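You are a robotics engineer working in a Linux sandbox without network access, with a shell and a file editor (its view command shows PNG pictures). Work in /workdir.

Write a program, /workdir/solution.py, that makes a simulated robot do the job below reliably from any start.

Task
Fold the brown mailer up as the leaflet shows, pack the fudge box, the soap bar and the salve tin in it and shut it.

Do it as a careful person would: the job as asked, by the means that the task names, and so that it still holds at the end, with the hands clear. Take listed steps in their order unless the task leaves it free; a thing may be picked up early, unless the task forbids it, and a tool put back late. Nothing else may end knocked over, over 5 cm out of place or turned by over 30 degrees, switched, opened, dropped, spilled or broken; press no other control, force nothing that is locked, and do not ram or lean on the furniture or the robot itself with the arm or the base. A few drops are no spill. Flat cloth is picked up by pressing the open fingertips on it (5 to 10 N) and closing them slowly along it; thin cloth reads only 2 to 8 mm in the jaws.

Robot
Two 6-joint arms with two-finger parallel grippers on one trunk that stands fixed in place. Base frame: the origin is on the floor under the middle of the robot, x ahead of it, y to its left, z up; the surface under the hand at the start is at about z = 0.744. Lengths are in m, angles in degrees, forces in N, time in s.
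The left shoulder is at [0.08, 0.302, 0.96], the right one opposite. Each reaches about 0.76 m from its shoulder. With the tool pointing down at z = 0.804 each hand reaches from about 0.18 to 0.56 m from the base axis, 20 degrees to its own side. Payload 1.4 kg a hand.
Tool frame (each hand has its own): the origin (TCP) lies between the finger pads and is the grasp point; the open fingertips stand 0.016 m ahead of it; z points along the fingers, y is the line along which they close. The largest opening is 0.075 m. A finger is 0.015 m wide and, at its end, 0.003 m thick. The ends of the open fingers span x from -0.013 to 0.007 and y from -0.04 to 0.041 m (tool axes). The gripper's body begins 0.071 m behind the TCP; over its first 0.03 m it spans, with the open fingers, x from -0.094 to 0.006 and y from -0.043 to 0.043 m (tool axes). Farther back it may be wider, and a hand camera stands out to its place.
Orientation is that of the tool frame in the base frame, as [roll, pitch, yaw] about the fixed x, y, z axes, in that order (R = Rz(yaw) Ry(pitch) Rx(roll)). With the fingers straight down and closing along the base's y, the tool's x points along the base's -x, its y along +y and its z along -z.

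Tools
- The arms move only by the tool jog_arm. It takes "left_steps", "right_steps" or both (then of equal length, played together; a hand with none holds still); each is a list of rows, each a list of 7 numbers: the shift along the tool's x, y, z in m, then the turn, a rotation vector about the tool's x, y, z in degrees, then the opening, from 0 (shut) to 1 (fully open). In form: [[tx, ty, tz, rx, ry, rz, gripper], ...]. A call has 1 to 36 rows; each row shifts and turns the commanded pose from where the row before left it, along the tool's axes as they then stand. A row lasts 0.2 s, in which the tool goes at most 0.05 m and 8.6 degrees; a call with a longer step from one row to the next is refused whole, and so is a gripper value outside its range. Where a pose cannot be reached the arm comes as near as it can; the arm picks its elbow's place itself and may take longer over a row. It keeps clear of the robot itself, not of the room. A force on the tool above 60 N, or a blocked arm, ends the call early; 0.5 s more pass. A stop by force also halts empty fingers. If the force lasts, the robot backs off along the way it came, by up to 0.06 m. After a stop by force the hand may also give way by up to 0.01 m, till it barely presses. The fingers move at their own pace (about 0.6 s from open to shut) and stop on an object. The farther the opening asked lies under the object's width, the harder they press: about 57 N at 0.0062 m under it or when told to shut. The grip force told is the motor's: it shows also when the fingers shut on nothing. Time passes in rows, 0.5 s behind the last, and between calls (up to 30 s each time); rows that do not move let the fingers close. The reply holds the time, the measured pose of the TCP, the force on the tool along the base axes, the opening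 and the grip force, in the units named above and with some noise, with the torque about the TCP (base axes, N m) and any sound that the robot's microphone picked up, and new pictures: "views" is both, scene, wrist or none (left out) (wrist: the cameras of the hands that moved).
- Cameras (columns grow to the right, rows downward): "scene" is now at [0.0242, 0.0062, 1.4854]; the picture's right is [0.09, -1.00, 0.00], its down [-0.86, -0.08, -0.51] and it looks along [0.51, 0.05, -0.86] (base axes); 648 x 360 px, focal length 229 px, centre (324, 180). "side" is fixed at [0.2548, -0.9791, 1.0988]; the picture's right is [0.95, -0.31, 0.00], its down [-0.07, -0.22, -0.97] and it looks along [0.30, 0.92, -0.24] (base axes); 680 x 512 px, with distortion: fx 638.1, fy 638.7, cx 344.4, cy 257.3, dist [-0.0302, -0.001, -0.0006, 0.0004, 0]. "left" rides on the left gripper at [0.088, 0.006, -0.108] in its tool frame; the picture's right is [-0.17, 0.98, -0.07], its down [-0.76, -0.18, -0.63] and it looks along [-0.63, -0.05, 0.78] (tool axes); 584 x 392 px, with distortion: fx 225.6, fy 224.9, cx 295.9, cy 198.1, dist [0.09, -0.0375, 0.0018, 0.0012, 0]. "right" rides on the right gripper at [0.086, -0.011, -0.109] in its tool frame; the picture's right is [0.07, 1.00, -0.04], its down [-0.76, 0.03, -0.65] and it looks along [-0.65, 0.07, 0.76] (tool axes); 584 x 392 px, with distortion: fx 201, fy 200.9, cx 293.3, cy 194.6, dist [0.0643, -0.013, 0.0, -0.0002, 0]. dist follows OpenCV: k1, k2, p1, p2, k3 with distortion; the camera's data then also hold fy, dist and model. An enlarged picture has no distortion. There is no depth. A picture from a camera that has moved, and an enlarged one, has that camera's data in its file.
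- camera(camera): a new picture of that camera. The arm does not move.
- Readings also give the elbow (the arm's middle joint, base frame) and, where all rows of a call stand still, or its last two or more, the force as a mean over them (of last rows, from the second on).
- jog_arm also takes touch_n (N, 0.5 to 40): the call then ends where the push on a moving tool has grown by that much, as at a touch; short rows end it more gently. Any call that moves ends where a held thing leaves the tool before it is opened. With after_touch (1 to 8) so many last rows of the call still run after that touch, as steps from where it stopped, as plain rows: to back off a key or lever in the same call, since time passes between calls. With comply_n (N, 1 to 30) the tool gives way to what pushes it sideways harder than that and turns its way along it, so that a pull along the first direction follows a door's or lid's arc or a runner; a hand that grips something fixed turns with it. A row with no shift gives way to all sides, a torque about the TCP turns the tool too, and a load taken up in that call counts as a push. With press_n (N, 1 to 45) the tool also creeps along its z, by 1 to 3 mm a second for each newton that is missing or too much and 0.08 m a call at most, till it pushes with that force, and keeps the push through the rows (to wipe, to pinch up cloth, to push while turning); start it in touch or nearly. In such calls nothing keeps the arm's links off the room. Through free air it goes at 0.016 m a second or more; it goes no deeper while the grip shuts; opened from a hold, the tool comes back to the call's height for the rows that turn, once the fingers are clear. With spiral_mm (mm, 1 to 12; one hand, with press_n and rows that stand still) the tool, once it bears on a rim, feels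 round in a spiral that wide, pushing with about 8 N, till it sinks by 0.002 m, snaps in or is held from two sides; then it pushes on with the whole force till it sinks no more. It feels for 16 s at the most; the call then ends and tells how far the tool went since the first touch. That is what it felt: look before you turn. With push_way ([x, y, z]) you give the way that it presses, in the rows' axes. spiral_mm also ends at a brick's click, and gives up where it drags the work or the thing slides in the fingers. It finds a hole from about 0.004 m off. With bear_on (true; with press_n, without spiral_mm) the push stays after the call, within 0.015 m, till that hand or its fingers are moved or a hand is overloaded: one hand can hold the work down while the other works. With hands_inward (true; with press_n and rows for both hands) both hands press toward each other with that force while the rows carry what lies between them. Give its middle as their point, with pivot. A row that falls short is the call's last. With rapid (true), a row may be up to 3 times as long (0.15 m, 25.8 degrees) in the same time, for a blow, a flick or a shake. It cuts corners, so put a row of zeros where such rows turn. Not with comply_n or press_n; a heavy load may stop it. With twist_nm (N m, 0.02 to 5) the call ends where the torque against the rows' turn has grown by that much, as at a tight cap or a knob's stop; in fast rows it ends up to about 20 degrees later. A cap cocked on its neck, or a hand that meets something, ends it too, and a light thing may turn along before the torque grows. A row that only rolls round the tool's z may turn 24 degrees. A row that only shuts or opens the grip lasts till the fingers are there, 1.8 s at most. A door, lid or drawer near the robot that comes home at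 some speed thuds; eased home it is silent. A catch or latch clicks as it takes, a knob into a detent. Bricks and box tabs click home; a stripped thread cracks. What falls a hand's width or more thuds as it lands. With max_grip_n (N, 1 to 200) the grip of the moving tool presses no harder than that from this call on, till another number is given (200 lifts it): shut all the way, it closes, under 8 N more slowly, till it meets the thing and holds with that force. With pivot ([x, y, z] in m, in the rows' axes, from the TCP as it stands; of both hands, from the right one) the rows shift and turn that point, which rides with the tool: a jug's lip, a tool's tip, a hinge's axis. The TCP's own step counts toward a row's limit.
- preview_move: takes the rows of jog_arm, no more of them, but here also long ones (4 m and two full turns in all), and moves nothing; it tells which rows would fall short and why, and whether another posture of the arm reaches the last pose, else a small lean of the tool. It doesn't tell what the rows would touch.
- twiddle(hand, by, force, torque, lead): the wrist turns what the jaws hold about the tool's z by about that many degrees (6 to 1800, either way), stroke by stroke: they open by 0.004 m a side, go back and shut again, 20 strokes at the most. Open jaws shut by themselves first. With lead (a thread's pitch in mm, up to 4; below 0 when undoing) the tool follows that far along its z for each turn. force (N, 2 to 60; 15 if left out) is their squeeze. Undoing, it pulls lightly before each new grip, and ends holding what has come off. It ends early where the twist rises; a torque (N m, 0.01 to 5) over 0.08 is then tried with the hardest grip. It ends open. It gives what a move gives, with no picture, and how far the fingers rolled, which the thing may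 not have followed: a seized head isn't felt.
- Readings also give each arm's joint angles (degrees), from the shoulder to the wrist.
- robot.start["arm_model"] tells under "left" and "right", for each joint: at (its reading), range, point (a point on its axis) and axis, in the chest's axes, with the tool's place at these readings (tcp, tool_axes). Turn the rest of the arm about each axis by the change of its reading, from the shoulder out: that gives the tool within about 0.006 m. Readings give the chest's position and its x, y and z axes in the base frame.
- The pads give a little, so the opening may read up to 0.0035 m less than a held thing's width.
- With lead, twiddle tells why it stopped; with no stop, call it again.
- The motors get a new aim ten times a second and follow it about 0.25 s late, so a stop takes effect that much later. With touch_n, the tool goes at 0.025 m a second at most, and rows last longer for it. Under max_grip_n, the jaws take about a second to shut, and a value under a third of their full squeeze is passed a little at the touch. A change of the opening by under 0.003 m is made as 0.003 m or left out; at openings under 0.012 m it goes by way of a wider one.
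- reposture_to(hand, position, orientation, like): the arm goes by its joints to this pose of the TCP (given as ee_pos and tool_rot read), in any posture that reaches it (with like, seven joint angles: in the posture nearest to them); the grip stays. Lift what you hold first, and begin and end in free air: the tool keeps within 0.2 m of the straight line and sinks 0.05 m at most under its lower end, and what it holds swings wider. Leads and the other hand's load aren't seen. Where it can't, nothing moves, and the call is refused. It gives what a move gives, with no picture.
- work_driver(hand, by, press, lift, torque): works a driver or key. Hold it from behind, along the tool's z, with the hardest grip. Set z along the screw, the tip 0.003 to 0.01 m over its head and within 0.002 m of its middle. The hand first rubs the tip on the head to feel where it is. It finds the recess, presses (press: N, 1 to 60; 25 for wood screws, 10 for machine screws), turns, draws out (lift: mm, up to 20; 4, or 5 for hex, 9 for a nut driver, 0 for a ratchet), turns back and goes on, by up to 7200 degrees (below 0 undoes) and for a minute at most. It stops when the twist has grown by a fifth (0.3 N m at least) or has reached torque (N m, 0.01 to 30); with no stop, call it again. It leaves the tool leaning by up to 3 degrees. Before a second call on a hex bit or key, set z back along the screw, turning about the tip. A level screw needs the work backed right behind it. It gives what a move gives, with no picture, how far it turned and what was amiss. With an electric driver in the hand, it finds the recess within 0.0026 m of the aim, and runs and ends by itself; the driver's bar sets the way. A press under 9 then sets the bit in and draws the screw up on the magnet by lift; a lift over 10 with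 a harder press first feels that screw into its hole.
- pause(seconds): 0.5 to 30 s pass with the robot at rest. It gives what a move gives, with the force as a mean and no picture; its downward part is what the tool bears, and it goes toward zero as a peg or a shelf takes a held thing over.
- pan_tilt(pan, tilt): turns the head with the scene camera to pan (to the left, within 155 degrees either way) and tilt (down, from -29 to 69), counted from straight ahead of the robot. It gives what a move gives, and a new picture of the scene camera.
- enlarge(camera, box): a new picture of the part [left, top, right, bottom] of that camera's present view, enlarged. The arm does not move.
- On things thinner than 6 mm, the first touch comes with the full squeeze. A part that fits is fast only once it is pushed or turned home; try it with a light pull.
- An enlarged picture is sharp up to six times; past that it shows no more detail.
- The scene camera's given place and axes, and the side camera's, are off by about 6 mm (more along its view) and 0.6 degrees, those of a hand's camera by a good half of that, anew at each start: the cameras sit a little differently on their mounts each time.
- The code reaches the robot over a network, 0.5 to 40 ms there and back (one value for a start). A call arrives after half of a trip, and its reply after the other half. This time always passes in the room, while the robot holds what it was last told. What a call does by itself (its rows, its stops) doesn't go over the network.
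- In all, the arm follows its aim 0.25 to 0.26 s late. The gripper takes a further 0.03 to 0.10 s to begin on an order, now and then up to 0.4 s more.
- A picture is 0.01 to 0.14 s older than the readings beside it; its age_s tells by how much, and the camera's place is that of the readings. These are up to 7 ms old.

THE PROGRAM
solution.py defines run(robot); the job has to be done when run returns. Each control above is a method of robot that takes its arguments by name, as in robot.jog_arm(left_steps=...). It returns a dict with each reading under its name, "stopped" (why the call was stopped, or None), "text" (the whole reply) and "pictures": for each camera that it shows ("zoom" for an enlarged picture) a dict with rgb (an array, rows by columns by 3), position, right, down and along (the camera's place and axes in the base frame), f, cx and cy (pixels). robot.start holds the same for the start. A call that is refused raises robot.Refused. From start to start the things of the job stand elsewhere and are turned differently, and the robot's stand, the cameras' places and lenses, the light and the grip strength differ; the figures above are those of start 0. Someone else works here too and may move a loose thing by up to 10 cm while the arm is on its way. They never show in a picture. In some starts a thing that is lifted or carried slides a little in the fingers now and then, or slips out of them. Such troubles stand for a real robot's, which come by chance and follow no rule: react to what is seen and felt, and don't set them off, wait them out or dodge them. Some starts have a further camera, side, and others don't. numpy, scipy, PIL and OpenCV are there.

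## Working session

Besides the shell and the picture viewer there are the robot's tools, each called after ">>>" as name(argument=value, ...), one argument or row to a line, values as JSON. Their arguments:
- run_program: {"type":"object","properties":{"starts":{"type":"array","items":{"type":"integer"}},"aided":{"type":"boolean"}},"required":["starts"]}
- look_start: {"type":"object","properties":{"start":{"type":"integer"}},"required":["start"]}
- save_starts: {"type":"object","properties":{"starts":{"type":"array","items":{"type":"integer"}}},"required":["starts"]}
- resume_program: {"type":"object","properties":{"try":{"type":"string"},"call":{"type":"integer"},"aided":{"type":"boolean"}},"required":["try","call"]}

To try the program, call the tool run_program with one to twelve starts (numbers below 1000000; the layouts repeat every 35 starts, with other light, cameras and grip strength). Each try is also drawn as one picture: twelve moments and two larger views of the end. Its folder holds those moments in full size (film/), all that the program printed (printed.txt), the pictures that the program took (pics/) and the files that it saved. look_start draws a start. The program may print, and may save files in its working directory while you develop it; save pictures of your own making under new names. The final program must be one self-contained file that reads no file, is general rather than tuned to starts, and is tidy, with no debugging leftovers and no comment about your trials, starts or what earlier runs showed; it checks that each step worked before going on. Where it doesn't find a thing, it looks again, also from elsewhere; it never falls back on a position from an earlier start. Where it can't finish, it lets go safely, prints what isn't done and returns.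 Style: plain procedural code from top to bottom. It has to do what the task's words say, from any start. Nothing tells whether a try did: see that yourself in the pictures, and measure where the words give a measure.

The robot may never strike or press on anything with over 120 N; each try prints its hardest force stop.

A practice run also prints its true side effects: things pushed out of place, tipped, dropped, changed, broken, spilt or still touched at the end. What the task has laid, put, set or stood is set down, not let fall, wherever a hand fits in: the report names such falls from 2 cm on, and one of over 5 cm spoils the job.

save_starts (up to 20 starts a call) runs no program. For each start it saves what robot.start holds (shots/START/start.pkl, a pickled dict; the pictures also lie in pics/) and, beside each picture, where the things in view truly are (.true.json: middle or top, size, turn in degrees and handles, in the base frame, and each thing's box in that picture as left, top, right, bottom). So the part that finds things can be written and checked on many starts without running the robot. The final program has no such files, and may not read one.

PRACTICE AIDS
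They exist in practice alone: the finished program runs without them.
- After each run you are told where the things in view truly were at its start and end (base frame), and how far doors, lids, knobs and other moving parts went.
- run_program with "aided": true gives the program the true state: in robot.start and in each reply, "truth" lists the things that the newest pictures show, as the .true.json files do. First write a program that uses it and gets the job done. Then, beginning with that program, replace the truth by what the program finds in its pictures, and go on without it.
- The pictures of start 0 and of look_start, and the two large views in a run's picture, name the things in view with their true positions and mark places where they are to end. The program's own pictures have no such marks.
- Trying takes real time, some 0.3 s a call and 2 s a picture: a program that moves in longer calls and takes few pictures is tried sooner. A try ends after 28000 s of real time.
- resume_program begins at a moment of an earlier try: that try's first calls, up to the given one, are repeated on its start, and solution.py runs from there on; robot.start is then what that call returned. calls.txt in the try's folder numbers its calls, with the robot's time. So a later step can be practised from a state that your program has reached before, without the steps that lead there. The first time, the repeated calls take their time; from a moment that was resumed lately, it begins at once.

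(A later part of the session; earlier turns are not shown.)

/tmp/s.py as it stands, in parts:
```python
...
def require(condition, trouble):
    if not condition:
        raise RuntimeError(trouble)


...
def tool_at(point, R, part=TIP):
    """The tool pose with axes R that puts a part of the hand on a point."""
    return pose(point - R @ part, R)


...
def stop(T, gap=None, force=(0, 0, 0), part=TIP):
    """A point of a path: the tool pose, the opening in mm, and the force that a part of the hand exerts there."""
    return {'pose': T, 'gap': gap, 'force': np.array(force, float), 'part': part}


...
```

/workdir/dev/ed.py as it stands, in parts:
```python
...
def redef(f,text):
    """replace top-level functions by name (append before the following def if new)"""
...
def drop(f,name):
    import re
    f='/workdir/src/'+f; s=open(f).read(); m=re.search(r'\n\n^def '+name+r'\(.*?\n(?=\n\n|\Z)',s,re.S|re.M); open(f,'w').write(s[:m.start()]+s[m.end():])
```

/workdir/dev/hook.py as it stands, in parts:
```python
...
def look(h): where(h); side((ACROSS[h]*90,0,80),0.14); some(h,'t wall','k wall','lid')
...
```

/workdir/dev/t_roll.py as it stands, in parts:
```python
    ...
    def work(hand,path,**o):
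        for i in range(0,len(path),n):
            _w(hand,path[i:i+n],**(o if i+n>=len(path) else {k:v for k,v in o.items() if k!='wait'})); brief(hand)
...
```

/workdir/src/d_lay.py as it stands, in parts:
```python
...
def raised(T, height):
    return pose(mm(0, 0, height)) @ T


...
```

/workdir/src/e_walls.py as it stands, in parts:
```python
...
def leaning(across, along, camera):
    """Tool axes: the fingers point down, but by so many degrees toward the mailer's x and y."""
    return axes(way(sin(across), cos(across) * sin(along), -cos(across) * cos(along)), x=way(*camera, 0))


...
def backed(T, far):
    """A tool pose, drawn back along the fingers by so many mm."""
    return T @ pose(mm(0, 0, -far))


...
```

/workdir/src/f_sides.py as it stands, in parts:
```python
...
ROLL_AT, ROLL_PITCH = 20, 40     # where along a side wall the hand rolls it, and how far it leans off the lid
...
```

```bash
cd /workdir && cat src/e_walls.py
```

```text
# ---------------------------------------------------------------- folding

CREASE = 1.15   # the moment that folds a crease, N m for each metre of it


def way(x, y, z):
    """A direction in the mailer's frame, as one in the room."""
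    return state['mailer'][:3, :3] @ (x, y, z)


def leaning(across, along, camera):
    """Tool axes: the fingers point down, but by so many degrees toward the mailer's x and y."""
    return axes(way(sin(across), cos(across) * sin(along), -cos(across) * cos(along)), x=way(*camera, 0))


def crease_frame(name, along):
    """A frame on a crease of the floor: x points along the flat flap, away from the floor, and z up."""
    panel = PANELS[name]
    return state['mailer'] @ pose(panel['crease'] + np.abs(panel['axis']) * along / 1000, axes(Z, y=-panel['axis']))


def polar(radius, angle, behind=0.0):
    """In a crease's frame, the point so far out on a flap that is folded by the angle, and so far behind it."""
    return np.array([radius * cos(angle) + behind * sin(angle), 0, radius * sin(angle) - behind * cos(angle)])


def backed(T, far):
    """A tool pose, drawn back along the fingers by so many mm."""
    return T @ pose(mm(0, 0, -far))


def press_on(hand, T, newtons, gap=0, floor=85):
    """Hold the mailer down with the fingertips. Far from the shoulder they lean out, so that the elbow stays bent."""
    tip = carry(T, TIP)
    for _ in range(12):
        if true_angles(hand, T)[2] < 42:
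            T = about(tip, np.cross(tip - (0.06, 0.3 * SIDE[hand], 0), Z), 1) @ T
    travel({hand: backed(T, floor / -T[2, 2])}, floor=floor, gap=gap)
    move({hand: [stop(backed(T, 12)), stop(backed(T, 3)), stop(T), stop(T, force=4 * T[:3, 2]),
                 stop(T, force=3 * T[:3, 2] - 4 * Z), stop(T, force=-newtons * Z)]}, speed=0.15)


def let_go(*hands):
    """Hands stop pressing, draw back and stand by."""
    aims = {hand: state[hand]['aim'] for hand in hands}
    move({hand: [dict(aim, force=0.15 * aim['force']), stop(aim['pose']), stop(backed(aim['pose'], 90))]
          for hand, aim in aims.items()}, speed=0.15)
    stand_by(*hands)


def work(hand, path, **options):
    """One hand goes through its stops while the other, which holds the mailer, braces against its push."""
    hold = state[OTHER[hand]]['aim']
    return move({hand: path, OTHER[hand]: [dict(hold, force=hold['force'] * Z - 0.75 * s['force'] * (1, 1, 0))
                                           for s in path]}, **options)


def felt(hand):
    """Where the working part of a hand is, with the links bent by the force that it exerts."""
    aim, q = state[hand]['aim'], true_angles(hand, tool_pose(hand))
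    frames = links(hand, q)
    bent = FLEX * np.degrees(torques(hand, frames, carry(frames[-1], aim['part']), aim['force']) / STIFFNESS)
    return carry(state[hand]['base'] @ links(hand, q - bent)[-1], aim['part'])


def lag(hand):
    """The way from where the working part of a hand is to where it should be."""
    return carry(state[hand]['aim']['pose'], state[hand]['aim']['part']) - felt(hand)


def steer(hand, path, size):
    """Work along a path a few stops at a time, and each time push by as much more as the hand lags."""
    extra = np.zeros(3)
    for i in range(0, len(path), size):
        work(hand, [dict(s, force=s['force'] + extra) for s in path[i:i + size]])
        extra = np.clip(extra + 110 * lag(hand), -4, 4)


def pad(R, toward, gap):
    """The end of the pad of that finger which lies toward a direction."""
    return TIP + mm(0, np.sign(R[:, 1] @ toward) * gap / 2, 0)


def pushed_to(hand, frame):
    """The angle of a flap that the hand is pushing, and how many mm from its crease."""
    x, _, z = carry(inverse(frame), felt(hand))
    return np.degrees(np.arctan2(z, x)), 1000 * np.hypot(x, z)


def lift_flap(hand, flap, top, tool):
    """Start a flat flap's fold: a fingertip is pushed against its cut edge and takes it along by friction."""
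    frame, length = flap['frame'], flap['reach'](0)
    need = 1000 * flap['moment'] / length
    push = 2.5 + 2 * need

    def touch(place, force=(0, 0, 0), angle=0):
        R = tool(angle)
        part = pad(R, frame[:3, 0], 75)
        return stop(tool_at(carry(frame, mm(*place)), R, part), 75, frame[:3, :3] @ force, part)

    def arc(angle, along, across, tilt):
        return touch(polar(length, angle, 1.5), polar(-along, angle, -across), tilt)

    above = touch((length + 16, 0, 50))
    travel({hand: above['pose']}, floor=50, gap=75)
    for _ in range(4):
        move({hand: [above] + [touch((length + 16, 0, z)) for z in (12, 5, 1, -3, -6)]}, speed=0.1)
        work(hand, [touch((length + 16 - 6 * f, 0, -1.5), (-f, 0, -4)) for f in (1, 2)]
             + [touch((length, 0, -1.5), (-f, 0, -5)) for f in np.linspace(3, push, 5)]
             + [arc(a, push, need * a / 9, a) for a in (0, 5)])
        aim, reached, radius = 5, 0, pushed_to(hand, frame)[1]
        while reached < top - 5 and aim < top + 35 and radius > length - 15:
            steps = np.arange(1.25 * (top - reached), 0, -7)[::-1]
            work(hand, [arc(aim + a, push, need, reached + 0.7 * a) for a in steps], wait=0.6)
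            aim, (reached, radius) = aim + steps[-1], pushed_to(hand, frame)
            where(hand, f'{aim:.0f} {reached:.0f}')
        if radius > length - 15 and reached < top + 30:
            work(hand, [arc(aim - u * (aim - 0.6 * reached), push * (1 - u), need * (1 - u), top) for u in (0.25, 0.5, 0.75, 1)]
                 + [touch(polar(length, 0.6 * reached, 1.5) + (15, 0, 0), angle=top)])
            return True
        work(hand, [stop(raised(tool_pose(hand), 40))])
    return False


def push_flap(flap, angle, load=1.0, clear=0.0):
    """The stop at which shut fingers, reaching behind a flap's edge, hold it folded by the angle."""
    frame, depth, R = flap['frame'], flap['depth'], flap['tool'](angle)
    tilt = np.degrees(np.arctan2(-R[:, 2] @ frame[:3, 0], -R[2, 2]))
    up = depth if angle + tilt < 98 else 0
    part = pad(R, -frame[:3, 0], 4 + 0.3 * up) - mm(0, 0, up)
    radius = flap['reach'](angle) - depth + up
    need = load * 1000 * flap['moment'] / radius
    slant = max(85 - angle - tilt, np.interp(angle, (95, 120, 145, 165), (0, 22, 22, 3)))
    return dict(stop(tool_at(carry(frame, mm(*polar(radius, angle, 1.5) + clear * X)), R, part), 0,
                frame[:3, :3] @ polar(-need * sin(slant) / cos(slant), angle, -need), part), folds={flap['name']: angle})


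def scoop_flap(hand, flap, top, now=12):
    """Shut fingers go down beside a flap that stands off the table, get under its edge and push it over."""
    low = max(np.degrees((flap['depth'] + 1.5) / flap['reach'](0)), now - 15)
    beside = push_flap(flap, low, 0, 14)
    move({hand: [stop(raised(beside['pose'], 38))]})
    set_gap(hand, 0)
    move({hand: [stop(raised(beside['pose'], 8)), beside, beside, push_flap(flap, low, 0)]})
    work(hand, [push_flap(flap, a, np.clip((a - now + 12) / 30, 0, 1)) for a in np.arange(top, low, -6)[::-1]])


def crush_wall(hand, wall, top):
    """Press a wall down to an angle and keep it there a while, so that it springs back no farther than upright."""
    load, kept = 2.4, 0
    work(hand, [push_flap(wall, a, np.interp(a, (134, 150), (1.1, load))) for a in np.linspace(136, top, 6)])
    for _ in range(20):
        short = top - pushed_to(hand, wall['frame'])[0]
        load, kept = np.clip(load + np.clip(0.15 * short, -1, 0.6), 1.5, 8.5), kept + (short < 2.5)
        if kept <= 5:
            work(hand, [push_flap(wall, top, load)], wait=0.4)
    some('front','back','lid','tuck')
    work(hand, [push_flap({**wall, 'reach': lambda a: wall['reach'](top)}, a, np.interp(a, (90, 135, 160), (0, 0.6, 2)))
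                for a in range(top - 5, 62, -5)])


def fold_front_wall():
    for _ in range(5):
        now = state['folds']['front wall']
        if now > 84:
            return
        wall = {'name': 'front wall', 'frame': crease_frame('front wall', 20), 'moment': 0.25, 'depth': 14,
                'reach': lambda a: 64.6, 'tool': lambda a: leaning(0, np.interp(a, (90, 150), (30, 15)), (-1, 0))}
        press_on('left', tool_at(on(10, 30, 3), leaning(0, -45, (-1, 0))), 26)
        travel({'right': tool_at(on(20, -120, 70), wall['tool'](0))}, floor=60)
        if now > 11 or lift_flap('right', wall, 42, lambda a: leaning(0, np.clip(a, 6, 30), (-1, 0))):
            some('front wall')
            scoop_flap('right', wall, 130, max(now, 12))
            crush_wall('right', wall, 156)
        let_go(*HANDS)
        observe({'front wall': 93, 'left front ear': -40, 'right front ear': -40})
    require(False, 'the front wall does not stay up')


def raise_back_wall():
    """Flat fingers get under the tuck flap, bring the lid and the back wall up by it, and slide down to the wall."""
    frame = crease_frame('back wall', 0)
    x, _, z = 1000 * carry(inverse(frame) @ panel_poses(state['mailer'], state['folds'])['tuck'], mm(0, 296.7, 1.5))
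    edge, now = np.hypot(x, z), state['folds']['back wall']
    track = ((0, edge + 20), (1, edge - 8), (4, edge - 14), (9, edge - 24), (14, edge - 36), (20, edge - 43),
             (32, edge - 38), (90, edge - 38), (110, 160), (122, 110), (133, 54))
    wall = {'name': 'back wall', 'frame': frame, 'moment': 0.24, 'depth': 0, 'reach': lambda a: np.interp(a, *zip(*track)),
            'tool': lambda a: leaning(np.interp(a, (0, 40, 100, 135), (15, 35, 35, 8)),
                                      -np.interp(a, (1, 10, 30, 128, 150), (48, 58, 58, 22, 15)), (-1, 0))}
    angles = [a for a in (1, 4, 9, 14, *range(20, 99, 6), *range(103, 134, 3)) if a > now - 14]
    first = push_flap(wall, angles[0], 0, 28)
    travel({'left': pose(way(0, 0.002 * max(0, now - 10), 0.04)) @ first['pose']}, floor=45)
    set_gap('left', 0)
    work('left', [first, first] + [push_flap(wall, a, np.clip((a - now) / 40, 0, 1)) for a in angles])
    crush_wall('left', wall, 155)


def fold_back_wall():
    for _ in range(6):
        if state['folds']['back wall'] > 84:
            return
        if astray(wall_place()) > 2.5:
            shift_mailer(wall_place())
        folds = state['folds']
        if 4 * folds['back wall'] + 3 * folds['lid'] + folds['tuck'] < 14:
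            press_on('right', tool_at(on(10, 150, 3), leaning(5, 40, (-1, 0))), 26, floor=90)
            lift_flap('left', {'frame': crease_frame('tuck', 0), 'reach': lambda a: 58.1, 'moment': 0.25}, 42,
                      lambda a: leaning(0, -np.clip(a, 6, 30), (-1, 0)))
            lift_off(*HANDS)
            stand_by(*HANDS)
            observe({'tuck': 20})
        press_on('right', tool_at(on(209, -15, 3), leaning(4, 23, (-0.18, -1))), 30, gap=38, floor=90)
        raise_back_wall()
        let_go(*HANDS)
        observe({'back wall': 90, 'left back ear': -20, 'right back ear': -20, 'lid': -2})
    require(False, 'the back wall does not stay up')


def shift_mailer(goal):
    """Take the mailer by its front wall and slide it to a pose. The side that overhangs the table is tipped up."""
    grip = panel_poses(np.eye(4), state['folds'])['front wall'] @ tool_at(mm(25, -103, 1.5), axes(Y, x=-X))
    tipped = about(mm(236, 0, 0), Y, 4) @ grip
    travel({'right': backed(state['mailer'] @ grip, 50)}, floor=90, gap=30)
    move({'right': [stop(state['mailer'] @ grip)]}, speed=0.1)
    set_gap('right', 0, max_grip_n=40)
    move({'right': [stop(between(state['mailer'], goal, u) @ tipped) for u in np.linspace(0, 1, 6)] + [stop(goal @ grip)]},
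         speed=0.1, spin=30)
    set_gap('right', 30, max_grip_n=200)
    move({'right': [stop(backed(goal @ grip, 50))]}, speed=0.1)
    state['mailer'] = goal
    stand_by('right')
    observe({name: angle for name, angle in state['folds'].items() if 'ear' in name})


def behind(name, spot, angle, newtons, R, clear=0):
    """The stop at which shut fingertips, behind a spot of a flap, hold it folded by the angle."""
    P = panel_poses(state['mailer'], {**state['folds'], name: angle})[name]
    return dict(stop(tool_at(carry(P, mm(*spot, -3 - clear)), R), 0, newtons * P[:3, 2]), folds={name: angle})


def from_side(hand, forward, lean, roll):
    """Tool axes that lean out to the hand's side of the mailer, swung toward its front and rolled about the fingers."""
    out = way(ACROSS[hand] * cos(forward), -sin(forward), 0)
    z = -out * sin(lean) - Z * cos(lean)
    return turn(z, ACROSS[hand] * roll) @ axes(z, x=out)


def fold_ear(hand, end, top):
    s, name = ACROSS[hand], f'{hand} {end} ear'
    spot, now = (s * 140, ALONG[end] * 74), state['folds'][name]
    now = now if now > 50 else -abs(now)
    stances = {'front': ((-20, 60, -3), (55, 46, 45), (64, 57, 3)), 'back': ((8, 16, 47), (55, 55, 52), (90, 87, 97))}[end]

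    def at(angle, newtons=0.0, clear=0):
        return behind(name, spot, angle, newtons, from_side(hand, *[np.interp(angle, (-45, 45, 140), v) for v in stances]), clear)

    first, last = at(now, clear=27), at(55)
    outside = pose(way(s * 0.045, 0, 0.01))
    travel({hand: pose(way(s * 0.04, 0, 0.04)) @ first['pose']}, floor=65, gap=0)
    work(hand, [stop(pose(way(s * 0.02, 0, 0.01)) @ first['pose']), first]
         + [at(a, 1.7 * min(1, (a - now) / 40)) for a in np.linspace(now, top, 18)], wait=4)
    some(hand + ' ' + end, 't wall', 'k wall')
    work(hand, [at(a) for a in np.linspace(top - 10, 55, 7)]
         + [stop(outside @ last['pose']), stop(raised(outside @ last['pose'], 50))])


def fold_ears():
    for _ in range(3):
        if astray(box_place()) > 9:
            shift_mailer(box_place(yaw=-70))
    require(astray(box_place()) < 10, 'the mailer cannot be turned toward the robot')
    for hand in ('right', 'left'):
        hold_front(OTHER[hand])
        set_ears(hand)
        release(OTHER[hand])
```

```bash
cd /workdir && cat dev/hook.py; cat dev/t_roll.py; cat solution.py; cat dev/sol_flow.py; sed -n '/def roll_side/,/^def fold_sides/p' dev/f_sides_pry.py
```

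```text
# dev harness: exec'd by the dev solution.py
import glob,pickle,time,os,traceback
for _f in sorted(glob.glob('/workdir/src/*.py')): exec(compile(open(_f).read(),_f,'exec'))
np.set_printoptions(precision=4,suppress=True,linewidth=170,legacy='1.25')
DEV={'n':0,'truth':{},'t0':time.time()}
_call=call
def short(n): return n.replace('brown mailer ','').replace('brown mailer','floor').replace('lid wing','wing').replace('tuck flap','tuck')
def call(name,**kw):
    r=_call(name,**kw); DEV['n']+=1; DEV['last']=r
    DEV['truth'].update({short(t['name']):t for t in r.get('truth') or []})
    if name in('jog_arm','pause'):
        odd=[l for l in r['text'].split('\n') if not l.startswith(('stops so far','t:','left_','right_','chest','head','left joints','right joints'))]
        if odd or r['stopped']: print(DEV['n'],'NOTE',str(odd)[:230],r['stopped'])
    return r
def true_folds(): return {k:v['now'] for k,v in DEV['truth'].items() if 'now' in v}
def abbr(d): return ' '.join(''.join(w[0] for w in k.split())+f'={v:.0f}' for k,v in d.items() if abs(v)>0.9)
def truth(tag=''):
    call('camera',camera='scene'); b=DEV['truth'].get('floor')
    print(DEV['n'],tag,f"t={state['reply']['t']:.0f}",(b['centre'],b['yaw'],b['tilt']) if b else '',abbr(true_folds()))
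def where(hand,tag=''):
    a=state[hand]['aim']; T=tool_pose(hand); Mi=inverse(state['mailer']); r=state['reply']
    p=carry(Mi@T,a['part'])*1000
    print(DEV['n'],tag,hand,'at',np.round(p,1),'err',np.round(p-carry(Mi@a['pose'],a['part'])*1000,1),'F',np.round(-Mi[:3,:3]@r.get(hand+'_mean force',r[hand+'_force']),1),'gap',round(opening(hand)*1000,1),'q',np.round(true_angles(hand,T)))
def side(point=(0,0,40),radius=0.16,cam='side'):
    pic=DEV['cams'].get(cam) if cam=='side' else state['scene']
    if pic is None: return
    P=carry(state['mailer'],mm(*point)); C=camera_pose(pic); size=np.array(pic['rgb'].shape[1::-1])
    half=size*np.clip(pic['f']*radius/carry(inverse(C),P)[2]/size[1],1/12,1/2); m=np.clip(pixels(pic,C,P),half,size-half)
    return call('enlarge',camera=cam,box=[int(round(v)) for v in (*(m-half),*(m+half))])
def save(tag):
    pickle.dump(({k:v for k,v in state.items() if k!='robot'},DEV),open(f"S_{tag}.pkl",'wb')); print('SAVED',tag,'at call',DEV['n'],f"t={state['reply']['t']:.0f} real={time.time()-DEV['t0']:.0f}")
def load(robot):
    """find the saved state that this resume starts from"""
    s=robot.start
    for f in sorted(glob.glob('/workdir/runs/*/S_*.pkl'),reverse=True):
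        a,b=pickle.load(open(f,'rb')); r=a['reply']
        if abs(r['t']-s['t'])<0.3 and all(np.abs(np.array(r[h+'_ee_pos'])-s[h+'_ee_pos']).max()<0.001 for h in HANDS):
            state.clear(); state.update(carrying=False,clicks=0,goods={},locked=[],packed=[]); state.update(a,robot=robot); DEV.update(b,t0=time.time()); print('resumed',f); return
    raise SystemExit('no saved state for t=%s'%s['t'])
def begin(robot):
    DEV['cams']=robot.start['pictures']; _take(robot)
def mark(tag):
    call('pause',seconds=0.5); save(tag)
_lb=locate_blank
def locate_blank():
    _lb(); M=state['mailer']; print(DEV['n'],'blank',np.round(M[:2,3]*1000),round(heading(M[:,0]),1),end=' | ')
_fa=fit_arm
def fit_arm(hand,s):
    a=_fa(hand,s); e=np.array([np.concatenate(offset(true_pose(hand,q,a),c@inverse(m@a['mount']))) for q,m,c in s]); print(hand,len(s),'rms',np.round(e.std(0)[:3]*1000,1)); return a
_mv=move
def move(paths,*a,**k):
    r=_mv(paths,*a,**k)
    if DEV.get('trace'):
        for h in paths:
            if DEV['trace'] in (1,h): where(h)
    return r
def eye(hand,part,radius=0.012):
    pic=DEV['cams'][hand]; mount=DEV.setdefault('mount'+hand,None)
    if mount is None:
        pic=call('camera',camera=hand)['pictures'][hand]; mount=DEV['mount'+hand]=inverse(read_pose(hand))@camera_pose(pic)
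    size=np.array(pic['rgb'].shape[1::-1]); half=size*np.clip(pic['f']*radius/carry(inverse(mount),part)[2]/size[1],1/16,1/2); m=np.clip(pixels(pic,mount,part),half,size-half)
    return call('enlarge',camera=hand,box=[int(round(v)) for v in (*(m-half),*(m+half))])
def true_place():
    """mailer pose from the true middles of the flat panels (truth frame)"""
    call('camera',camera='scene'); T=DEV['truth']; fo=true_folds(); P=panel_poses(np.eye(4),fo); seen=[short(t['name']) for t in DEV['last']['truth']]
    a=[];b=[]
    for n in seen:
        if n in PANELS:
            o=PANELS[n]['outline']; c=(o.min(0)+o.max(0))/2
            a.append(carry(P[n],c)); b.append(T[n]['centre'])
    a=np.array(a);b=np.array(b); A=a-a.mean(0);B=b-b.mean(0); yaw=np.degrees(np.arctan2((A[:,0]*B[:,1]-A[:,1]*B[:,0]).sum(),(A[:,:2]*B[:,:2]).sum()))
    R=turn(Z,yaw); return pose(b.mean(0)-R@a.mean(0),R)
def cheat():
    T=true_place()
    if 'world' not in DEV: DEV['world']=state['mailer']@inverse(T)
    M=DEV['world']@T; M[2,3]=state['table']; d=inverse(state['mailer'])@M; state['mailer']=M; state['folds']={**dict.fromkeys(PANELS,0.0),**true_folds()}
    print(DEV['n'],f"t={state['reply']['t']:.0f} cheat: moved",np.round(d[:2,3]*1000,1),round(heading(d[:,0]),1),abbr(state['folds']))
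def some(*keys):
    if 'side' in DEV['cams']: call('camera',camera='side')
    call('camera',camera='scene'); f=true_folds(); print('    ',' '.join(''.join(w[0] for w in k.split())+f'={v:.0f}' for k,v in f.items() if any(q in k for q in keys)))
def look(h): where(h); side((ACROSS[h]*90,0,80),0.14); some(h,'t wall','k wall','lid')
def look2(h): where(h); side((0,0,110),0.17); some('lid','tuck','wing','k wall')
def wrapf(name,after):
    f=globals()[name]
    def g(*a,**k):
        r=f(*a,**k); after(r,*a,**k); return r
    globals()[name]=g
def _item(it): return None if it is None else (it['name'],np.round(it['pose'][:2,3]*1000),round(heading(it['pose'][:,0])),np.round(it['size']*1000),round(it['doubt'],1))
def now(): return f"{DEV['n']} t={state['reply']['t']:.0f}"
wrapf('see_item',lambda r,*a,**k: print(now(),'see',a[0],_item(r)))
wrapf('pick_up',lambda r,*a,**k: print(now(),'pick',a[0],r and (r[0],round(opening(r[0])*1000,1))))
wrapf('set_down',lambda r,*a,**k: print(now(),'set',r,np.round(a[1][:2,3]*1000)))
wrapf('plan_push',lambda r,*a,**k: print(now(),'push',r and (r[0],np.round(state['expected'][:2,3]*1000),round(heading(state['expected'][:,0]),1))))
_observe=observe; _fm=fit_mailer
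def fit_mailer(pic,cam,*e):
    DEV['view']=(pic,cam); r=_fm(pic,cam,*e); DEV['match']=r[2]; return r
def observe(expected):
    import inspect
    tag=inspect.stack()[1].function; prior=(state['mailer'].copy(),dict(state['folds']))
    try: _observe(expected)
    finally:
        d=inverse(prior[0])@state['mailer']; f=state['folds']; pic,cam=DEV.pop('view'); M,tf,seen=state['mailer'],f,[]
        line=f"{tag} {now()} moved {d[0,3]*1000:.0f},{d[1,3]*1000:.0f},{heading(d[:,0]):.1f} "+abbr({k:v for k,v in f.items() if k in expected or abs(v-prior[1][k])>3})+(f" match {DEV['match']:.2f}" if DEV['match']<0.985 else '')
        if DEV['truth']:
            T=true_place(); seen=[short(t['name']) for t in DEV['last']['truth']]
            M=DEV.setdefault('world',state['mailer']@inverse(T))@T; M[2,3]=state['table']; e=inverse(M)@state['mailer']; tf={**f,**true_folds()}
            line+=f" | err {e[0,3]*1000:.1f},{e[1,3]*1000:.1f},{heading(e[:,0]):.1f} true "+' '.join(''.join(w[0] for w in k.split())+f'={tf[k]:.0f}' for k in f if k in seen and abs(f[k]-tf[k])>3)
        print(line)
        pickle.dump(dict(tag=tag,pic=pic,cam=cam,prior=prior,expected=expected,mailer=M,folds=tf,seen=seen,truth=DEV['truth'],world=DEV.get('world'),
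            state={k:v for k,v in state.items() if k not in('robot','inside','room','scene')}),open(f"V_{DEV['n']:03d}_{tag}.pkl",'wb'))
def goods():
    if not DEV['truth']: return
    T=true_place()
    print('   goods',[(n.split()[0],np.round(carry(inverse(T),t['centre'])*1000).astype(int).tolist(),round(wrap(t['yaw']-heading(T[:,0]))),t['tilt']) for n,t in DEV['truth'].items() if n in GOODS])
def inbox():
    v=close_up(on(0,0,30),0.11); goods(); print('   seen',{n[:5]:v.T.astype(int).tolist() for n,v in state['packed'].items()}); pickle.dump((v,state['mailer'],state['goods'],DEV['truth'],DEV.get('world')),open(f"B_{DEV['n']}.pkl",'wb'))
def quiet():
    for n in ('look','look2','where','some'): globals()[n]=lambda *a,**k:None
def F(n): return state['folds'].get(n,0)
STAGES='cal clear laid front back ears box packed wings shut'.split()
_run=run; _STEPS=STEPS; _take=take_over
import builtins
def tolog():
    def p(*a,**k):
        with open('log.txt','a') as f: builtins.print(*a,**k,file=f)
        if a and a[0]=='FAILED': builtins.print(*a,**k)
    globals()['print']=p
def flow(robot,a='cal',b='shut',src=None):
    tolog()
    def stage(tag,f):
        def g():
            try: f()
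            except Exception as e:
                print('FAILED',tag,now(),repr(e),[f'{f.name}:{f.lineno}' for f in traceback.extract_tb(e.__traceback__)][1:-1]); raise
            if tag=='laid' and DEV['truth']: DEV['world']=state['mailer']@inverse(true_place())
            if tag=='shut' and DEV['truth']: some('lid','tuck','t wall','k wall','top')
            mark(tag)
        return g
    globals()['STEPS']=[(stage(t,f) if STAGES.index(a)<=i<=STAGES.index(b) else (lambda:None),w) for i,(t,(f,w)) in enumerate(zip(STAGES,_STEPS))]
    globals()['take_over']=begin if a=='cal' else load if src is None else lambda r:load2(r,src)
    _run(robot)
def load2(robot,f,keep=False):
    a,b=pickle.load(open('/workdir/runs/'+f+'.pkl','rb')); state.clear(); state.update(a,robot=robot); DEV.update(b,t0=time.time()); call('pause',seconds=0.5)
    for h in HANDS*(not keep): settle(h)
def slow(n=2):
    global work
    _w=work
    def work(hand,path,**o):
        for i in range(0,len(path),n):
            _w(hand,path[i:i+n],**(o if i+n>=len(path) else {k:v for k,v in o.items() if k!='wait'})); brief(hand)
    return _w
def brief(hand):
    a=state[hand]['aim']; fr=inverse(crease_frame(hand+' outer wall',0)); R=a['pose'][:3,:3]
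    p=1000*carry(fr@tool_pose(hand),pad(R,way(-ACROSS[hand],0,0),1000*opening(hand))); e=1000*fr[:3,:3]@lag(hand); g=1000*opening(hand)
    call('camera',camera='scene'); call('camera',camera=hand); f=true_folds()
    print(DEV['n'],f"{p[0]:.0f},{p[2]:.0f} lag {e[0]:.0f},{e[2]:.0f} g{g:.0f}",*[f"{f[hand+' '+k]:.0f}" for k in ('outer wall','wall top','inner wall')],end=' | ')
def t_roll(robot,src,hand='left'):
    global work
    load2(robot,src); look=globals()["look"]=lambda h:None; hold_front(OTHER[hand]); raise_side(hand); w=slow(); roll_side(hand); print(); latch_side(hand); print()
def t_sides(robot,src):
    load2(robot,src); globals()['look']=brief; fold_sides()
exec(open('/workdir/dev/hook.py').read()); exec(open('/workdir/dev/t_roll.py').read())
def run(robot): t_sides(robot,'123_start77/S_ears')
exec(open('/workdir/dev/hook.py').read())
def run(robot): flow(robot)
def roll_side(hand):
    """One finger rolls the inner wall over the ears and down, while the other keeps the outer wall up."""
    path = []
    for fold in [*range(34, 131, 6), *range(134, 167, 4)]:
        point = polar(65, 90) + polar(6.9, np.interp(fold, (30, 130), (100, 155))) + polar(47, 90 + fold, 1.5)
        pull = np.interp(fold, (80, 125, 160), (0, 0.6, 0))
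        path.append(side_stop(hand, point, np.interp(fold, (30, 90), (20, 0)),
                              np.interp(fold, (40, 75, 110, 130), (0, 66, 66, 6 - point[0])),
                              np.interp(fold, (20, 45), (1.5, 2.6)) * polar(pull, 90 + fold, -1),
                              np.interp(fold, (70, 110), (5, 0))))
    work(hand, path + [side_stop(hand, (-19, 0, 21), -a, 26 + a / 2, (3, 0, 0)) for a in (3, 7, 10)], wait=0.2)
    look(hand)
    work(hand, [side_stop(hand, (-5, 0, 23), -10, 0, (1, 0, 0))], wait=0.8, max_grip_n=40)
    look(hand)


def latch_side(hand):
    """Pinch the double wall and rock the hand, which drives the tabs into their slots."""
    before = state['clicks']
    for _ in range(3):
        work(hand, [side_stop(hand, (-4, 0, 25), -a, 0, (a / 3, 0, -min(a, 8))) for a in (5, 0, 0, 3, 6, 9, 12, 14, 16)],
             wait=1)
        look(hand)
        if state['clicks'] > before:
            break
        work(hand, [side_stop(hand, (-8, 0, 23), -a, 12 + a * 0.7, (2, 0, 0)) for a in (16, 8, 0)])
    free = side_stop(hand, (-20, 0, 25), 0, 34)
    work(hand, [side_stop(hand, (-12, 0, 25), -14, 30), free, stop(backed(free['pose'], 85))], max_grip_n=200)
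    require(state['clicks'] > before, f'the tabs of the {hand} wall did not click home')


def fold_sides():
```

```bash
cd /workdir && cat src/b_model.py | sed -n 1,90p; cat src/i_run.py; cat runs/130_start77/printed.txt; ls runs/130_start77/pics | tail -60
```

```text
# ---------------------------------------------------------------- the mailer

CARD = 0.003
ACROSS = {'left': -1.0, 'right': 1.0}
ALONG = {'front': -1.0, 'back': 1.0}


def cut_panels():
    """The die-cut: for each panel its parent, a point of its crease, the way it points and its outline."""
    def both(half):
        return half + [(-x, y) for x, y in half[::-1]]

    panels = {
        'floor': (None, (0, 0), Y, both([(98.3, -59), (98.3, 59)])),
        'front wall': ('floor', (0, -59), -Y, both([(95.3, -123.6), (95.3, -59)])),
        'back wall': ('floor', (0, 59), Y, both([(95.3, 59), (95.3, 124)])),
        'lid': ('back wall', (0, 124), Y, both([(87.3, 124), (87.3, 238.6)])),
        'tuck': ('lid', (0, 238.6), Y, both([(82.5, 238.6), (82.5, 277.6), (79.6, 286.4), (72.2, 293.8), (63.4, 296.7)])),
    }
    for side, s in ACROSS.items():
        ear = [(95.3, 62.3), (146, 62.3), (150, 66.3), (150, 106), (125, 119.5), (95.3, 121.7)]
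        for name, parent, crease, outline in (
                ('front ear', 'front wall', 95.3, [(x, -y) for x, y in ear[::-1]]),
                ('back ear', 'back wall', 95.3, ear),
                ('outer wall', 'floor', 98.3, [(98.3, -60.3), (163.3, -60.3), (163.3, 60.3), (98.3, 60.3)]),
                ('wall top', side + ' outer wall', 163.3, [(163.3, -56), (170.2, -56), (170.2, 56), (163.3, 56)]),
                ('inner wall', side + ' wall top', 170.2, [(170.2, -55.7), (233, -53), (233, 53), (170.2, 55.7)]),
                ('front tab', side + ' inner wall', 233, [(233, -41.5), (236, -41.5), (236, -20.5), (233, -20.5)]),
                ('back tab', side + ' inner wall', 233, [(233, 20.5), (236, 20.5), (236, 41.5), (233, 41.5)]),
                ('wing', 'lid', 87.3, [(87.3, 126.5), (95, 128), (105, 132), (115, 139), (125, 149), (135, 162),
                                       (143, 175), (143, 211.5), (87.3, 231.3)])):
            panels[side + ' ' + name] = (parent, (s * crease, 0), s * X, [(s * x, y) for x, y in outline][::int(s)])
    return {name: {'parent': parent, 'crease': mm(*crease, 1.5), 'axis': np.cross(way, Z),
                   'outline': mm(*[(x, y, 1.5) for x, y in outline])}
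            for name, (parent, crease, way, outline) in panels.items()}


PANELS = cut_panels()


def within(name, points, margin=0.0):
    """Which points of the flat blank's plane lie in a panel."""
    corners = PANELS[name]['outline']
    outward = unit(np.cross(np.roll(corners, -1, 0) - corners, Z))
    return (points @ outward.T - (corners * outward).sum(1) < margin).all(-1)


def cut_edges():
    """Points along the cut edges of the flat blank, their outward directions and their panels."""
    points, outward, owners = [], [], []
    for name, panel in PANELS.items():
        for a, b in zip(panel['outline'], np.roll(panel['outline'], -1, 0)):
            count = int(np.linalg.norm(b - a) / 0.005)
            points += [a + (b - a) * (i + 0.5) / count for i in range(count)]
            outward += [unit(np.cross(b - a, Z))] * count
            owners += [name] * count
    points, outward, owners = np.array(points), np.array(outward), np.array(owners)
    crease = np.any([within(name, points + 0.001 * outward) for name in PANELS], 0)
    notch = np.linalg.norm(points - mm(0, -123.6, 1.5), axis=1) < 0.012
    return points[~crease & ~notch], outward[~crease & ~notch], owners[~crease & ~notch]


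EDGE_POINTS, EDGE_OUTWARD, EDGE_OWNERS = cut_edges()


def panel_poses(place, folds):
    """For each panel, the pose that carries it from the flat blank to where it is now."""
    poses = {None: place}
    for name, panel in PANELS.items():
        poses[name] = poses[panel['parent']]
        if folds.get(name):
            poses[name] = poses[name] @ about(panel['crease'], panel['axis'], folds[name])
    return poses


# ---------------------------------------------------------------- seeing

def camera_pose(picture):
    return pose(picture['position'], axes(picture['along'], x=picture['right']))


def pixels(picture, camera, points):
    seen = carry(inverse(camera), points)
    x, y = seen[..., 0] / np.maximum(seen[..., 2], 0.001), seen[..., 1] / np.maximum(seen[..., 2], 0.001)
    if picture.get('dist') is not None:
        k1, k2, p1, p2, k3 = picture['dist']
        x, y = np.clip(x, -5, 5), np.clip(y, -5, 5)
        r = np.minimum(x * x + y * y, 3)


# ---------------------------------------------------------------- the job

def get_ready():
    park()
    survey()
    for hand in HANDS:
        calibrate(hand)
    chart_table()


def retreat():
    """After trouble, the hands stop pressing, put back what they carry, let go and leave the work."""
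    for hand in HANDS:
        settle(hand)
    if state['carrying']:
        hand, grip = state['carrying']
        T = state[hand]['aim']['pose'].copy()
        T[2, 3] = state['table'] + 0.1
        if move({hand: [stop(T), stop(aside(hand, T))]}) and fly(hand, raised(grip, 40)):
            set_down(hand, grip)
        state['carrying'] = None
    for hand in HANDS:
        set_gap(hand, max(26, 1000 * opening(hand)), max_grip_n=200)
        if np.linalg.norm(carry(tool_pose(hand), TIP) - on(0, 30, 60)) < 0.27:
            let_go(hand)
    park()


STEPS = (
    (get_ready, 'finding the flat mailer'),
    (clear_table, 'making room for it'),
    (lay_square, 'laying it square'),
    (fold_front_wall, 'raising the front wall'),
    (fold_back_wall, 'raising the back wall'),
    (fold_ears, 'folding the ears in'),
    (fold_sides, 'rolling the side walls over them'),
    (pack_goods, 'packing the goods'),
    (fold_wings, "folding the lid's wings"),
    (shut_lid, 'shutting the lid'),
)


def run(robot):
    take_over(robot)
    done, setbacks = 0, 0
    while done < len(STEPS) and setbacks < 3:
        try:
            if setbacks and done > 2:
                observe(dict(state['folds']))
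            STEPS[done][0]()
            done, setbacks = done + 1, 0
        except (RuntimeError, robot.Refused) as trouble:
            print(f'Trouble in {STEPS[done][1]}: {trouble}')
            setbacks += 1
            try:
                retreat()
            except (RuntimeError, robot.Refused) as trouble:
                print(f'Trouble in drawing back: {trouble}')
    if done < len(STEPS):
        print('Not done: ' + ', '.join(words for _, words in STEPS[done:]) + '.')
slide 249 t=383 moved 1,-1,-0.2 fw=90 | err 0.7,-0.4,-0.6 true lfe=92 rfe=89 rwt=0
right_back_wall 255 t=392 moved -0,1,0.2 bw=89 | err 0.8,0.0,-0.3 true lfe=92 rfe=89 rwt=0
260 44 43 left at [-214.7  -33.8   51.5] err [ 2.1 -2.8  0.8] F [ 5.5 -1.1 -3.6] gap 75.0 q [  6.  17. 125.  23.  66.  13.]
     lfe=92 lw=0 low=0 lwt=4 lbe=88 liw=12
raise_side 269 t=412 moved 0,0,-0.2 low=88 lwt=22 liw=14 | err 0.4,-0.1,-0.4 true lfe=92 lwt=12 liw=25 rfe=89
273 -7,39 lag -5,8 g20 90 72 102 | 277 -6,21 lag -2,-1 g10 90 69 110 | 280 -4,9 lag -1,-0 g10 90 71 108 | 284 -8,21 lag -2,0 g12 90 69 110 | 285 NOTE ['heard: click, click'] None
287 -5,4 lag -1,4 g12 90 92 87 | release 295 t=441 moved 0,0,0.0  | err 0.2,-0.5,-0.0 true rfe=89 rwt=0
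     lfe=90 lw=0 low=90 lwt=92 lbe=90 liw=87
slide 304 t=450 moved -2,-1,0.0 fw=91 | err -1.4,-0.6,-0.0 true rwt=0
309 44 54 right at [197.  -35.3  50.6] err [-19.9  -4.3  -0.1] F [-1.1 -2.2  0.3] gap 74.7 q [  9.  20. 124.  20.  62.  14.]
     rw=0 rbe=91 row=3 rwt=3 rfe=89 riw=3
raise_side 318 t=468 moved 0,0,0.0 row=88 rwt=20 riw=15 | err -0.5,-1.0,-0.5 true 
322 -13,42 lag 1,5 g20 89 98 63 | 326 -17,27 lag 3,-6 g20 90 85 80 | 329 -16,16 lag 5,-7 g19 90 80 88 | 333 -15,27 lag 1,-6 g17 90 76 92 | 336 -14,16 lag 5,-7 g17 90 75 94 | 340 -10,28 lag 1,-6 g13 90 70 104 | 343 -7,10 lag 3,-1 g10 90 69 109 | 347 -11,22 lag 1,-1 g12 90 69 109 | 350 -8,8 lag 2,-0 g12 90 69 109 | 352 NOTE ['stopped in row 7 (right hand): the held thing left the tool; the commanded pose is now the measured one'] stopped in row 7 (right hand): the held thing left the tool; the commanded pose is now the measured one
357 -10,22 lag 1,-1 g12 90 69 109 | 360 -7,8 lag 2,-0 g12 90 70 109 | Traceback (most recent call last):
  File "<frozen runpy>", line 203, in _run_module_as_main
  File "<frozen runpy>", line 88, in _run_code
  File "solution.py", line 2, in run
    def run(robot): t_sides(robot,'123_start77/S_ears')
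                    ~~~~~~~^^^^^^^^^^^^^^^^^^^^^^^^^^^^
  File "<string>", line 17, in t_sides
  File "/workdir/src/f_sides.py", line 148, in fold_sides
    latch_side(hand)
    ~~~~~~~~~~^^^^^^
  File "/workdir/src/f_sides.py", line 139, in latch_side
    require(state['clicks'] > before, f'the tabs of the {hand} wall did not click home')
    ~~~~~~~^^^^^^^^^^^^^^^^^^^^^^^^^^^^^^^^^^^^^^^^^^^^^^^^^^^^^^^^^^^^^^^^^^^^^^^^^^^^^
  File "/workdir/src/a_base.py", line 95, in require
    raise RuntimeError(trouble)
RuntimeError: the tabs of the right wall did not click home
343_scene.json
343_scene.png
344_zoom.json
344_zoom.png
345_scene.json
345_scene.png
351_side.json
351_side.png
352_scene.json
352_scene.png
357_scene.json
357_scene.png
358_zoom.json
358_zoom.png
359_scene.json
359_scene.png
361_scene.json
361_scene.png
362_right.json
362_right.png
365_scene.json
365_scene.png
366_right.json
366_right.png
368_scene.json
368_scene.png
369_right.json
369_right.png
372_scene.json
372_scene.png
373_right.json
373_right.png
375_scene.json
375_scene.png
376_right.json
376_right.png
379_scene.json
379_scene.png
380_right.json
380_right.png
382_scene.json
382_scene.png
383_right.json
383_right.png
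386_scene.json
386_scene.png
387_right.json
387_right.png
389_scene.json
389_scene.png
390_right.json
390_right.png
396_scene.json
396_scene.png
397_right.json
397_right.png
399_scene.json
399_scene.png
400_right.json
400_right.png
```

```bash
cd /workdir && cat > /tmp/e.py <<'EOF'
exec(open('/workdir/dev/ed.py').read())
redef('src/f_sides.py', '''
def latch_side(hand):
    """The fingers pinch the double wall, so that its tabs stand over their slots, and ease while the palm presses."""
    def palm(gap, newtons=0, height=22, tilt=0):
        tip = on(ACROSS[hand] * (95 - max(gap - 10, 0) / 2), ROLL_AT + 9, height)
        return stop(tool_at(tip, leaning(ACROSS[hand] * tilt, 46, (0, -1))), gap, newtons * way(0, 0.06, -1), mm(6, 0, -71))

    before = state['clicks']
    work(hand, [palm(24, 1, 44), palm(27, 2, 32)])
    for gap, newtons, tilt in ((9.5, 26, 0), (8.5, 28, 0), (10.5, 30, 0), (9, 30, 3), (9, 32, -3)):
        if state['clicks'] < before + 2:
            work(hand, [palm(24, 1), palm(17), palm(17), dict(palm(17), gap=0), palm(0)], wait=1.2, max_grip_n=40)
            look(hand)
            work(hand, [palm(gap), palm(gap), palm(gap, 4, 17, tilt), palm(gap, newtons, 17, tilt)], wait=1)
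            look(hand)
            work(hand, [dict(palm(gap, newtons, 17, tilt), gap=14)], wait=1.2)
            look(hand)
            work(hand, [palm(14, 3, 17, tilt)])
    free = palm(26, 0, 26)
    work(hand, [free, free, stop(raised(backed(free['pose'], 40), 45))], max_grip_n=200)
    require(state['clicks'] > before, f'the tabs of the {hand} wall did not click home')
''')
EOF
cat dev/ed.py; python3 /tmp/e.py; grep -n "def fold_ears" src/*.py
```

```text
def sub(f,a,b,n=1):
    f='/workdir/src/'+f if '/' not in f else f
    s=open(f).read(); assert s.count(a)>=1,(f,a); open(f,'w').write(s.replace(a,b) if n==0 else s.replace(a,b,n))
def redef(f,text):
    """replace top-level functions by name (append before the following def if new)"""
    import re
    f='/workdir/src/'+f; s=open(f).read(); parts=re.split(r'\n\n\n(?=def )',text.strip('\n')); pending=''
    for p in parts:
        name=re.match(r'def (\w+)',p).group(1); m=re.search(r'^def '+name+r'\(.*?(?=\n\n\n|\n\Z)',s,re.S|re.M)
        if m: s=s[:m.start()]+pending+p+s[m.end():]; pending=''
        else: pending+=p+'\n\n\n'
    if pending: s+='\n\n'+pending.rstrip('\n')+'\n'
    open(f,'w').write(s)
def drop(f,name):
    import re
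    f='/workdir/src/'+f; s=open(f).read(); m=re.search(r'\n\n^def '+name+r'\(.*?\n(?=\n\n|\Z)',s,re.S|re.M); open(f,'w').write(s[:m.start()]+s[m.end():])
src/e_walls.py:269:def fold_ears():
src/f_sides.py:63:def fold_ears():Traceback (most recent call last):
  File "/tmp/e.py", line 2, in <module>
    redef('src/f_sides.py', '''
    ~~~~~^^^^^^^^^^^^^^^^^^^^^^
    def latch_side(hand):
    ^^^^^^^^^^^^^^^^^^^^^
    ...<18 lines>...
        require(state['clicks'] > before, f'the tabs of the {hand} wall did not click home')
        ^^^^^^^^^^^^^^^^^^^^^^^^^^^^^^^^^^^^^^^^^^^^^^^^^^^^^^^^^^^^^^^^^^^^^^^^^^^^^^^^^^^^
    ''')
    ^^^^
  File "<string>", line 7, in redef
FileNotFoundError: [Errno 2] No such file or directory: '/workdir/src/src/f_sides.py'
```

```bash
cd /workdir && sed -i "s#redef('src/f_sides.py'#redef('f_sides.py'#" /tmp/e.py && cat >> /tmp/e.py <<'EOF'
import re
s=open('/workdir/src/e_walls.py').read(); new=s[s.index('def fold_ears'):]
drop('e_walls.py','fold_ears'); redef('f_sides.py',new)
EOF
python3 /tmp/e.py; grep -n "def fold_ears" -A 10 src/*.py; tail -5 src/e_walls.py; cat src/*.py | grep -o "^def [a-z_]*" | sort | uniq -d; grep -n "shift_mailer" src/*.py
```

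```text
src/f_sides.py:63:def fold_ears():
src/f_sides.py-64-    for _ in range(3):
src/f_sides.py-65-        if astray(box_place()) > 9:
src/f_sides.py-66-            shift_mailer(box_place(yaw=-70))
src/f_sides.py-67-    require(astray(box_place()) < 10, 'the mailer cannot be turned toward the robot')
src/f_sides.py-68-    for hand in ('right', 'left'):
src/f_sides.py-69-        hold_front(OTHER[hand])
src/f_sides.py-70-        set_ears(hand)
src/f_sides.py-71-        release(OTHER[hand])
src/f_sides.py-72-
src/f_sides.py-73-
    work(hand, [stop(pose(way(s * 0.02, 0, 0.01)) @ first['pose']), first]
         + [at(a, 1.7 * min(1, (a - now) / 40)) for a in np.linspace(now, top, 18)], wait=4)
    some(hand + ' ' + end, 't wall', 'k wall')
    work(hand, [at(a) for a in np.linspace(top - 10, 55, 7)]
         + [stop(outside @ last['pose']), stop(raised(outside @ last['pose'], 50))])
src/e_walls.py:205:            shift_mailer(wall_place())
src/e_walls.py:221:def shift_mailer(goal):
src/f_sides.py:66:            shift_mailer(box_place(yaw=-70))
```

>>> resume_program(
  try="123_start77",
  call=240,
  aided=true,
)

```text
start 77: the program ran to its end; ended at 517 s after 129 calls; force stops 0; side effects: none; picture: runs/131_start77/film.png
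truly, at the start (base frame, m): brown mailer middle [0.43, -0.096, 0.749], turned 6.0 degrees; fudge box middle [0.646, 0.25, 0.758], turned -129.0 degrees; brown mailer inside top [0.429, -0.092, 0.751], turned 6.0 degrees; soap bar middle [0.499, 0.264, 0.758], turned -7.0 degrees; salve tin middle [0.378, -0.332, 0.757], turned 83.0 degrees; brown mailer left front ear middle [0.319, -0.199, 0.749], turned to -0.0 degrees (shut 90.0, open 0.0); brown mailer left lid wing middle [0.299, 0.073, 0.749], turned to 0.0 degrees (shut 90.0, open 0.0); brown mailer lid middle [0.41, 0.084, 0.749], turned to -0.0 degrees (shut 90.0, open 0.0); brown mailer left outer wall middle [0.3, -0.11, 0.749], turned to -0.0 degrees (shut 90.0, open 0.0); brown mailer front wall middle [0.44, -0.187, 0.749], turned to 0.0 degrees (shut 90.0, open 0.0); brown mailer tuck flap middle [0.4, 0.17, 0.749], turned to -0.0 degrees (shut 90.0, open 0.0); brown mailer left wall top middle [0.264, -0.114, 0.749], turned to 0.0 degrees (shut 90.0, open 0.0); brown mailer left back ear middle [0.299, -0.02, 0.749], turned to 0.0 degrees (shut 90.0, open 0.0); brown mailer left inner wall middle [0.229, -0.118, 0.749], turned to 0.0 degrees (shut 90.0, open 0.0); brown mailer back wall middle [0.42, -0.005, 0.749], turned to -0.0 degrees (shut 90.0, open 0.0); brown mailer right lid wing middle [0.52, 0.097, 0.749], turned to 0.0 degrees (shut 90.0, open 0.0)
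truly, at the end (base frame, m): brown mailer middle [0.413, 0.004, 0.749], turned -89.0 degrees; fudge box middle [0.431, 0.446, 0.758], turned -128.0 degrees; brown mailer inside top [0.417, 0.004, 0.751], turned -89.0 degrees; soap bar middle [0.557, 0.422, 0.758], turned -6.0 degrees; salve tin middle [0.378, -0.332, 0.757], turned 83.0 degrees; brown mailer right lid wing middle [0.482, -0.106, 0.872], turned to 0.1 degrees (shut 90.0, open 0.0); brown mailer right wall top middle [0.415, -0.092, 0.814], turned to 90.5 degrees (shut 90.0, open 0.0); brown mailer right outer wall middle [0.415, -0.095, 0.782], turned to 89.6 degrees (shut 90.0, open 0.0); brown mailer right inner wall middle [0.415, -0.088, 0.782], turned to 88.8 degrees (shut 90.0, open 0.0); brown mailer left wall top middle [0.412, 0.099, 0.814], turned to 89.8 degrees (shut 90.0, open 0.0); brown mailer left front ear middle [0.38, 0.098, 0.78], turned to 89.5 degrees (shut 90.0, open 0.0); brown mailer left outer wall middle [0.412, 0.102, 0.782], turned to 89.6 degrees (shut 90.0, open 0.0); brown mailer left lid wing middle [0.478, 0.116, 0.872], turned to 0.2 degrees (shut 90.0, open 0.0); brown mailer left inner wall middle [0.412, 0.095, 0.782], turned to 89.5 degrees (shut 90.0, open 0.0); brown mailer lid middle [0.48, 0.005, 0.871], turned to -6.3 degrees (shut 90.0, open 0.0); brown mailer front wall middle [0.355, 0.003, 0.781], turned to 91.2 degrees (shut 90.0, open 0.0)
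truly, parts that move: brown mailer left front ear turns from 90 (shut) to 0 (open) degrees: -0 at the start, -0 to 92.2 on the way, 89.5 at the end; brown mailer left lid wing turns from 90 (shut) to 0 (open) degrees: 0 at the start, 0 to 0.2 on the way, 0.2 at the end; brown mailer lid turns from 90 (shut) to 0 (open) degrees: -0 at the start, -6.6 to -0 on the way, -6.3 at the end; brown mailer left outer wall turns from 90 (shut) to 0 (open) degrees: -0 at the start, -0 to 90.3 on the way, 89.6 at the end; brown mailer front wall turns from 90 (shut) to 0 (open) degrees: 0 at the start, 0 to 92.3 on the way, 91.2 at the end; brown mailer tuck flap turns from 90 (shut) to 0 (open) degrees: -0 at the start, -0 to 18.2 on the way, 18.2 at the end; brown mailer left wall top turns from 90 (shut) to 0 (open) degrees: 0 at the start, 0 to 90.6 on the way, 89.8 at the end; brown mailer left back ear turns from 90 (shut) to 0 (open) degrees: 0 at the start, 0 to 89.8 on the way, 89.5 at the end
slide 249 t=383 moved 0,-1,0.0 fw=90 | err 0.7,-0.6,-0.4 true lfe=92 rfe=89 rwt=0
right_back_wall 255 t=392 moved 0,1,0.0 bw=89 | err 0.7,0.1,-0.4 true lfe=92 rfe=89 rwt=0
260 44 44 left at [-214.2  -33.5   52.1] err [ 2.7 -2.5  1.4] F [ 6.  -1.6 -4. ] gap 75.0 q [  6.  17. 125.  23.  65.  12.]
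     lfe=92 lw=0 low=1 lwt=5 lbe=88 liw=11
raise_side 269 t=412 moved 1,0,0.0 low=88 lwt=19 liw=16 | err 0.6,-0.2,0.1 true lfe=92 lwt=13 liw=23 rfe=89
273 -7,40 lag -5,6 g20 89 74 98 | 277 -5,24 lag -1,-3 g8 90 69 111 | 280 -4,9 lag -0,-0 g10 90 69 110 | 283 -7,9 lag 0,0 g14 90 70 109 | 287 -6,21 lag -1,0 g8 90 69 111 | 290 -4,8 lag 0,1 g9 90 76 104 | 291 NOTE ['heard: click, click'] None
293 -7,7 lag 2,3 g14 90 91 90 | release 301 t=446 moved 0,1,-0.2 rwt=-1 | err -0.1,0.3,-0.3 true rfe=89
     lfe=90 lw=0 low=90 lwt=90 lbe=90 liw=90
slide 310 t=454 moved -1,0,0.0 fw=90 | err -1.2,1.1,-0.4 true rfe=89
315 44 53 right at [198.5 -34.7  50.5] err [-18.3  -3.7  -0.2] F [-1.5 -2.3 -0. ] gap 75.0 q [  9.  20. 124.  21.  62.  14.]
     rw=0 rbe=91 row=3 rwt=3 rfe=89 riw=3
raise_side 324 t=473 moved -0,-2,0.2 row=88 rwt=20 riw=15 | err -1.0,-0.8,-0.6 true 
328 -13,41 lag 1,5 g21 89 98 63 | 332 -18,27 lag 3,-6 g21 90 86 79 | 335 -17,15 lag 5,-6 g20 90 85 81 | 338 -17,15 lag 5,-6 g20 90 83 83 | 342 -15,29 lag 2,-7 g17 90 77 91 | 345 -13,16 lag 4,-7 g16 90 75 95 | 348 -14,14 lag 4,-4 g17 90 74 96 | 352 -6,25 lag -1,-4 g9 90 73 108 | 353 NOTE ['heard: click, click'] None
355 -6,5 lag 1,2 g11 90 90 91 | 358 -8,5 lag 1,2 g14 90 90 89 | release 366 t=517 moved 2,-1,0.8  | err 0.8,-0.4,0.1 true 
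     rw=0 rbe=90 row=90 rwt=90 rfe=90 riw=89
```

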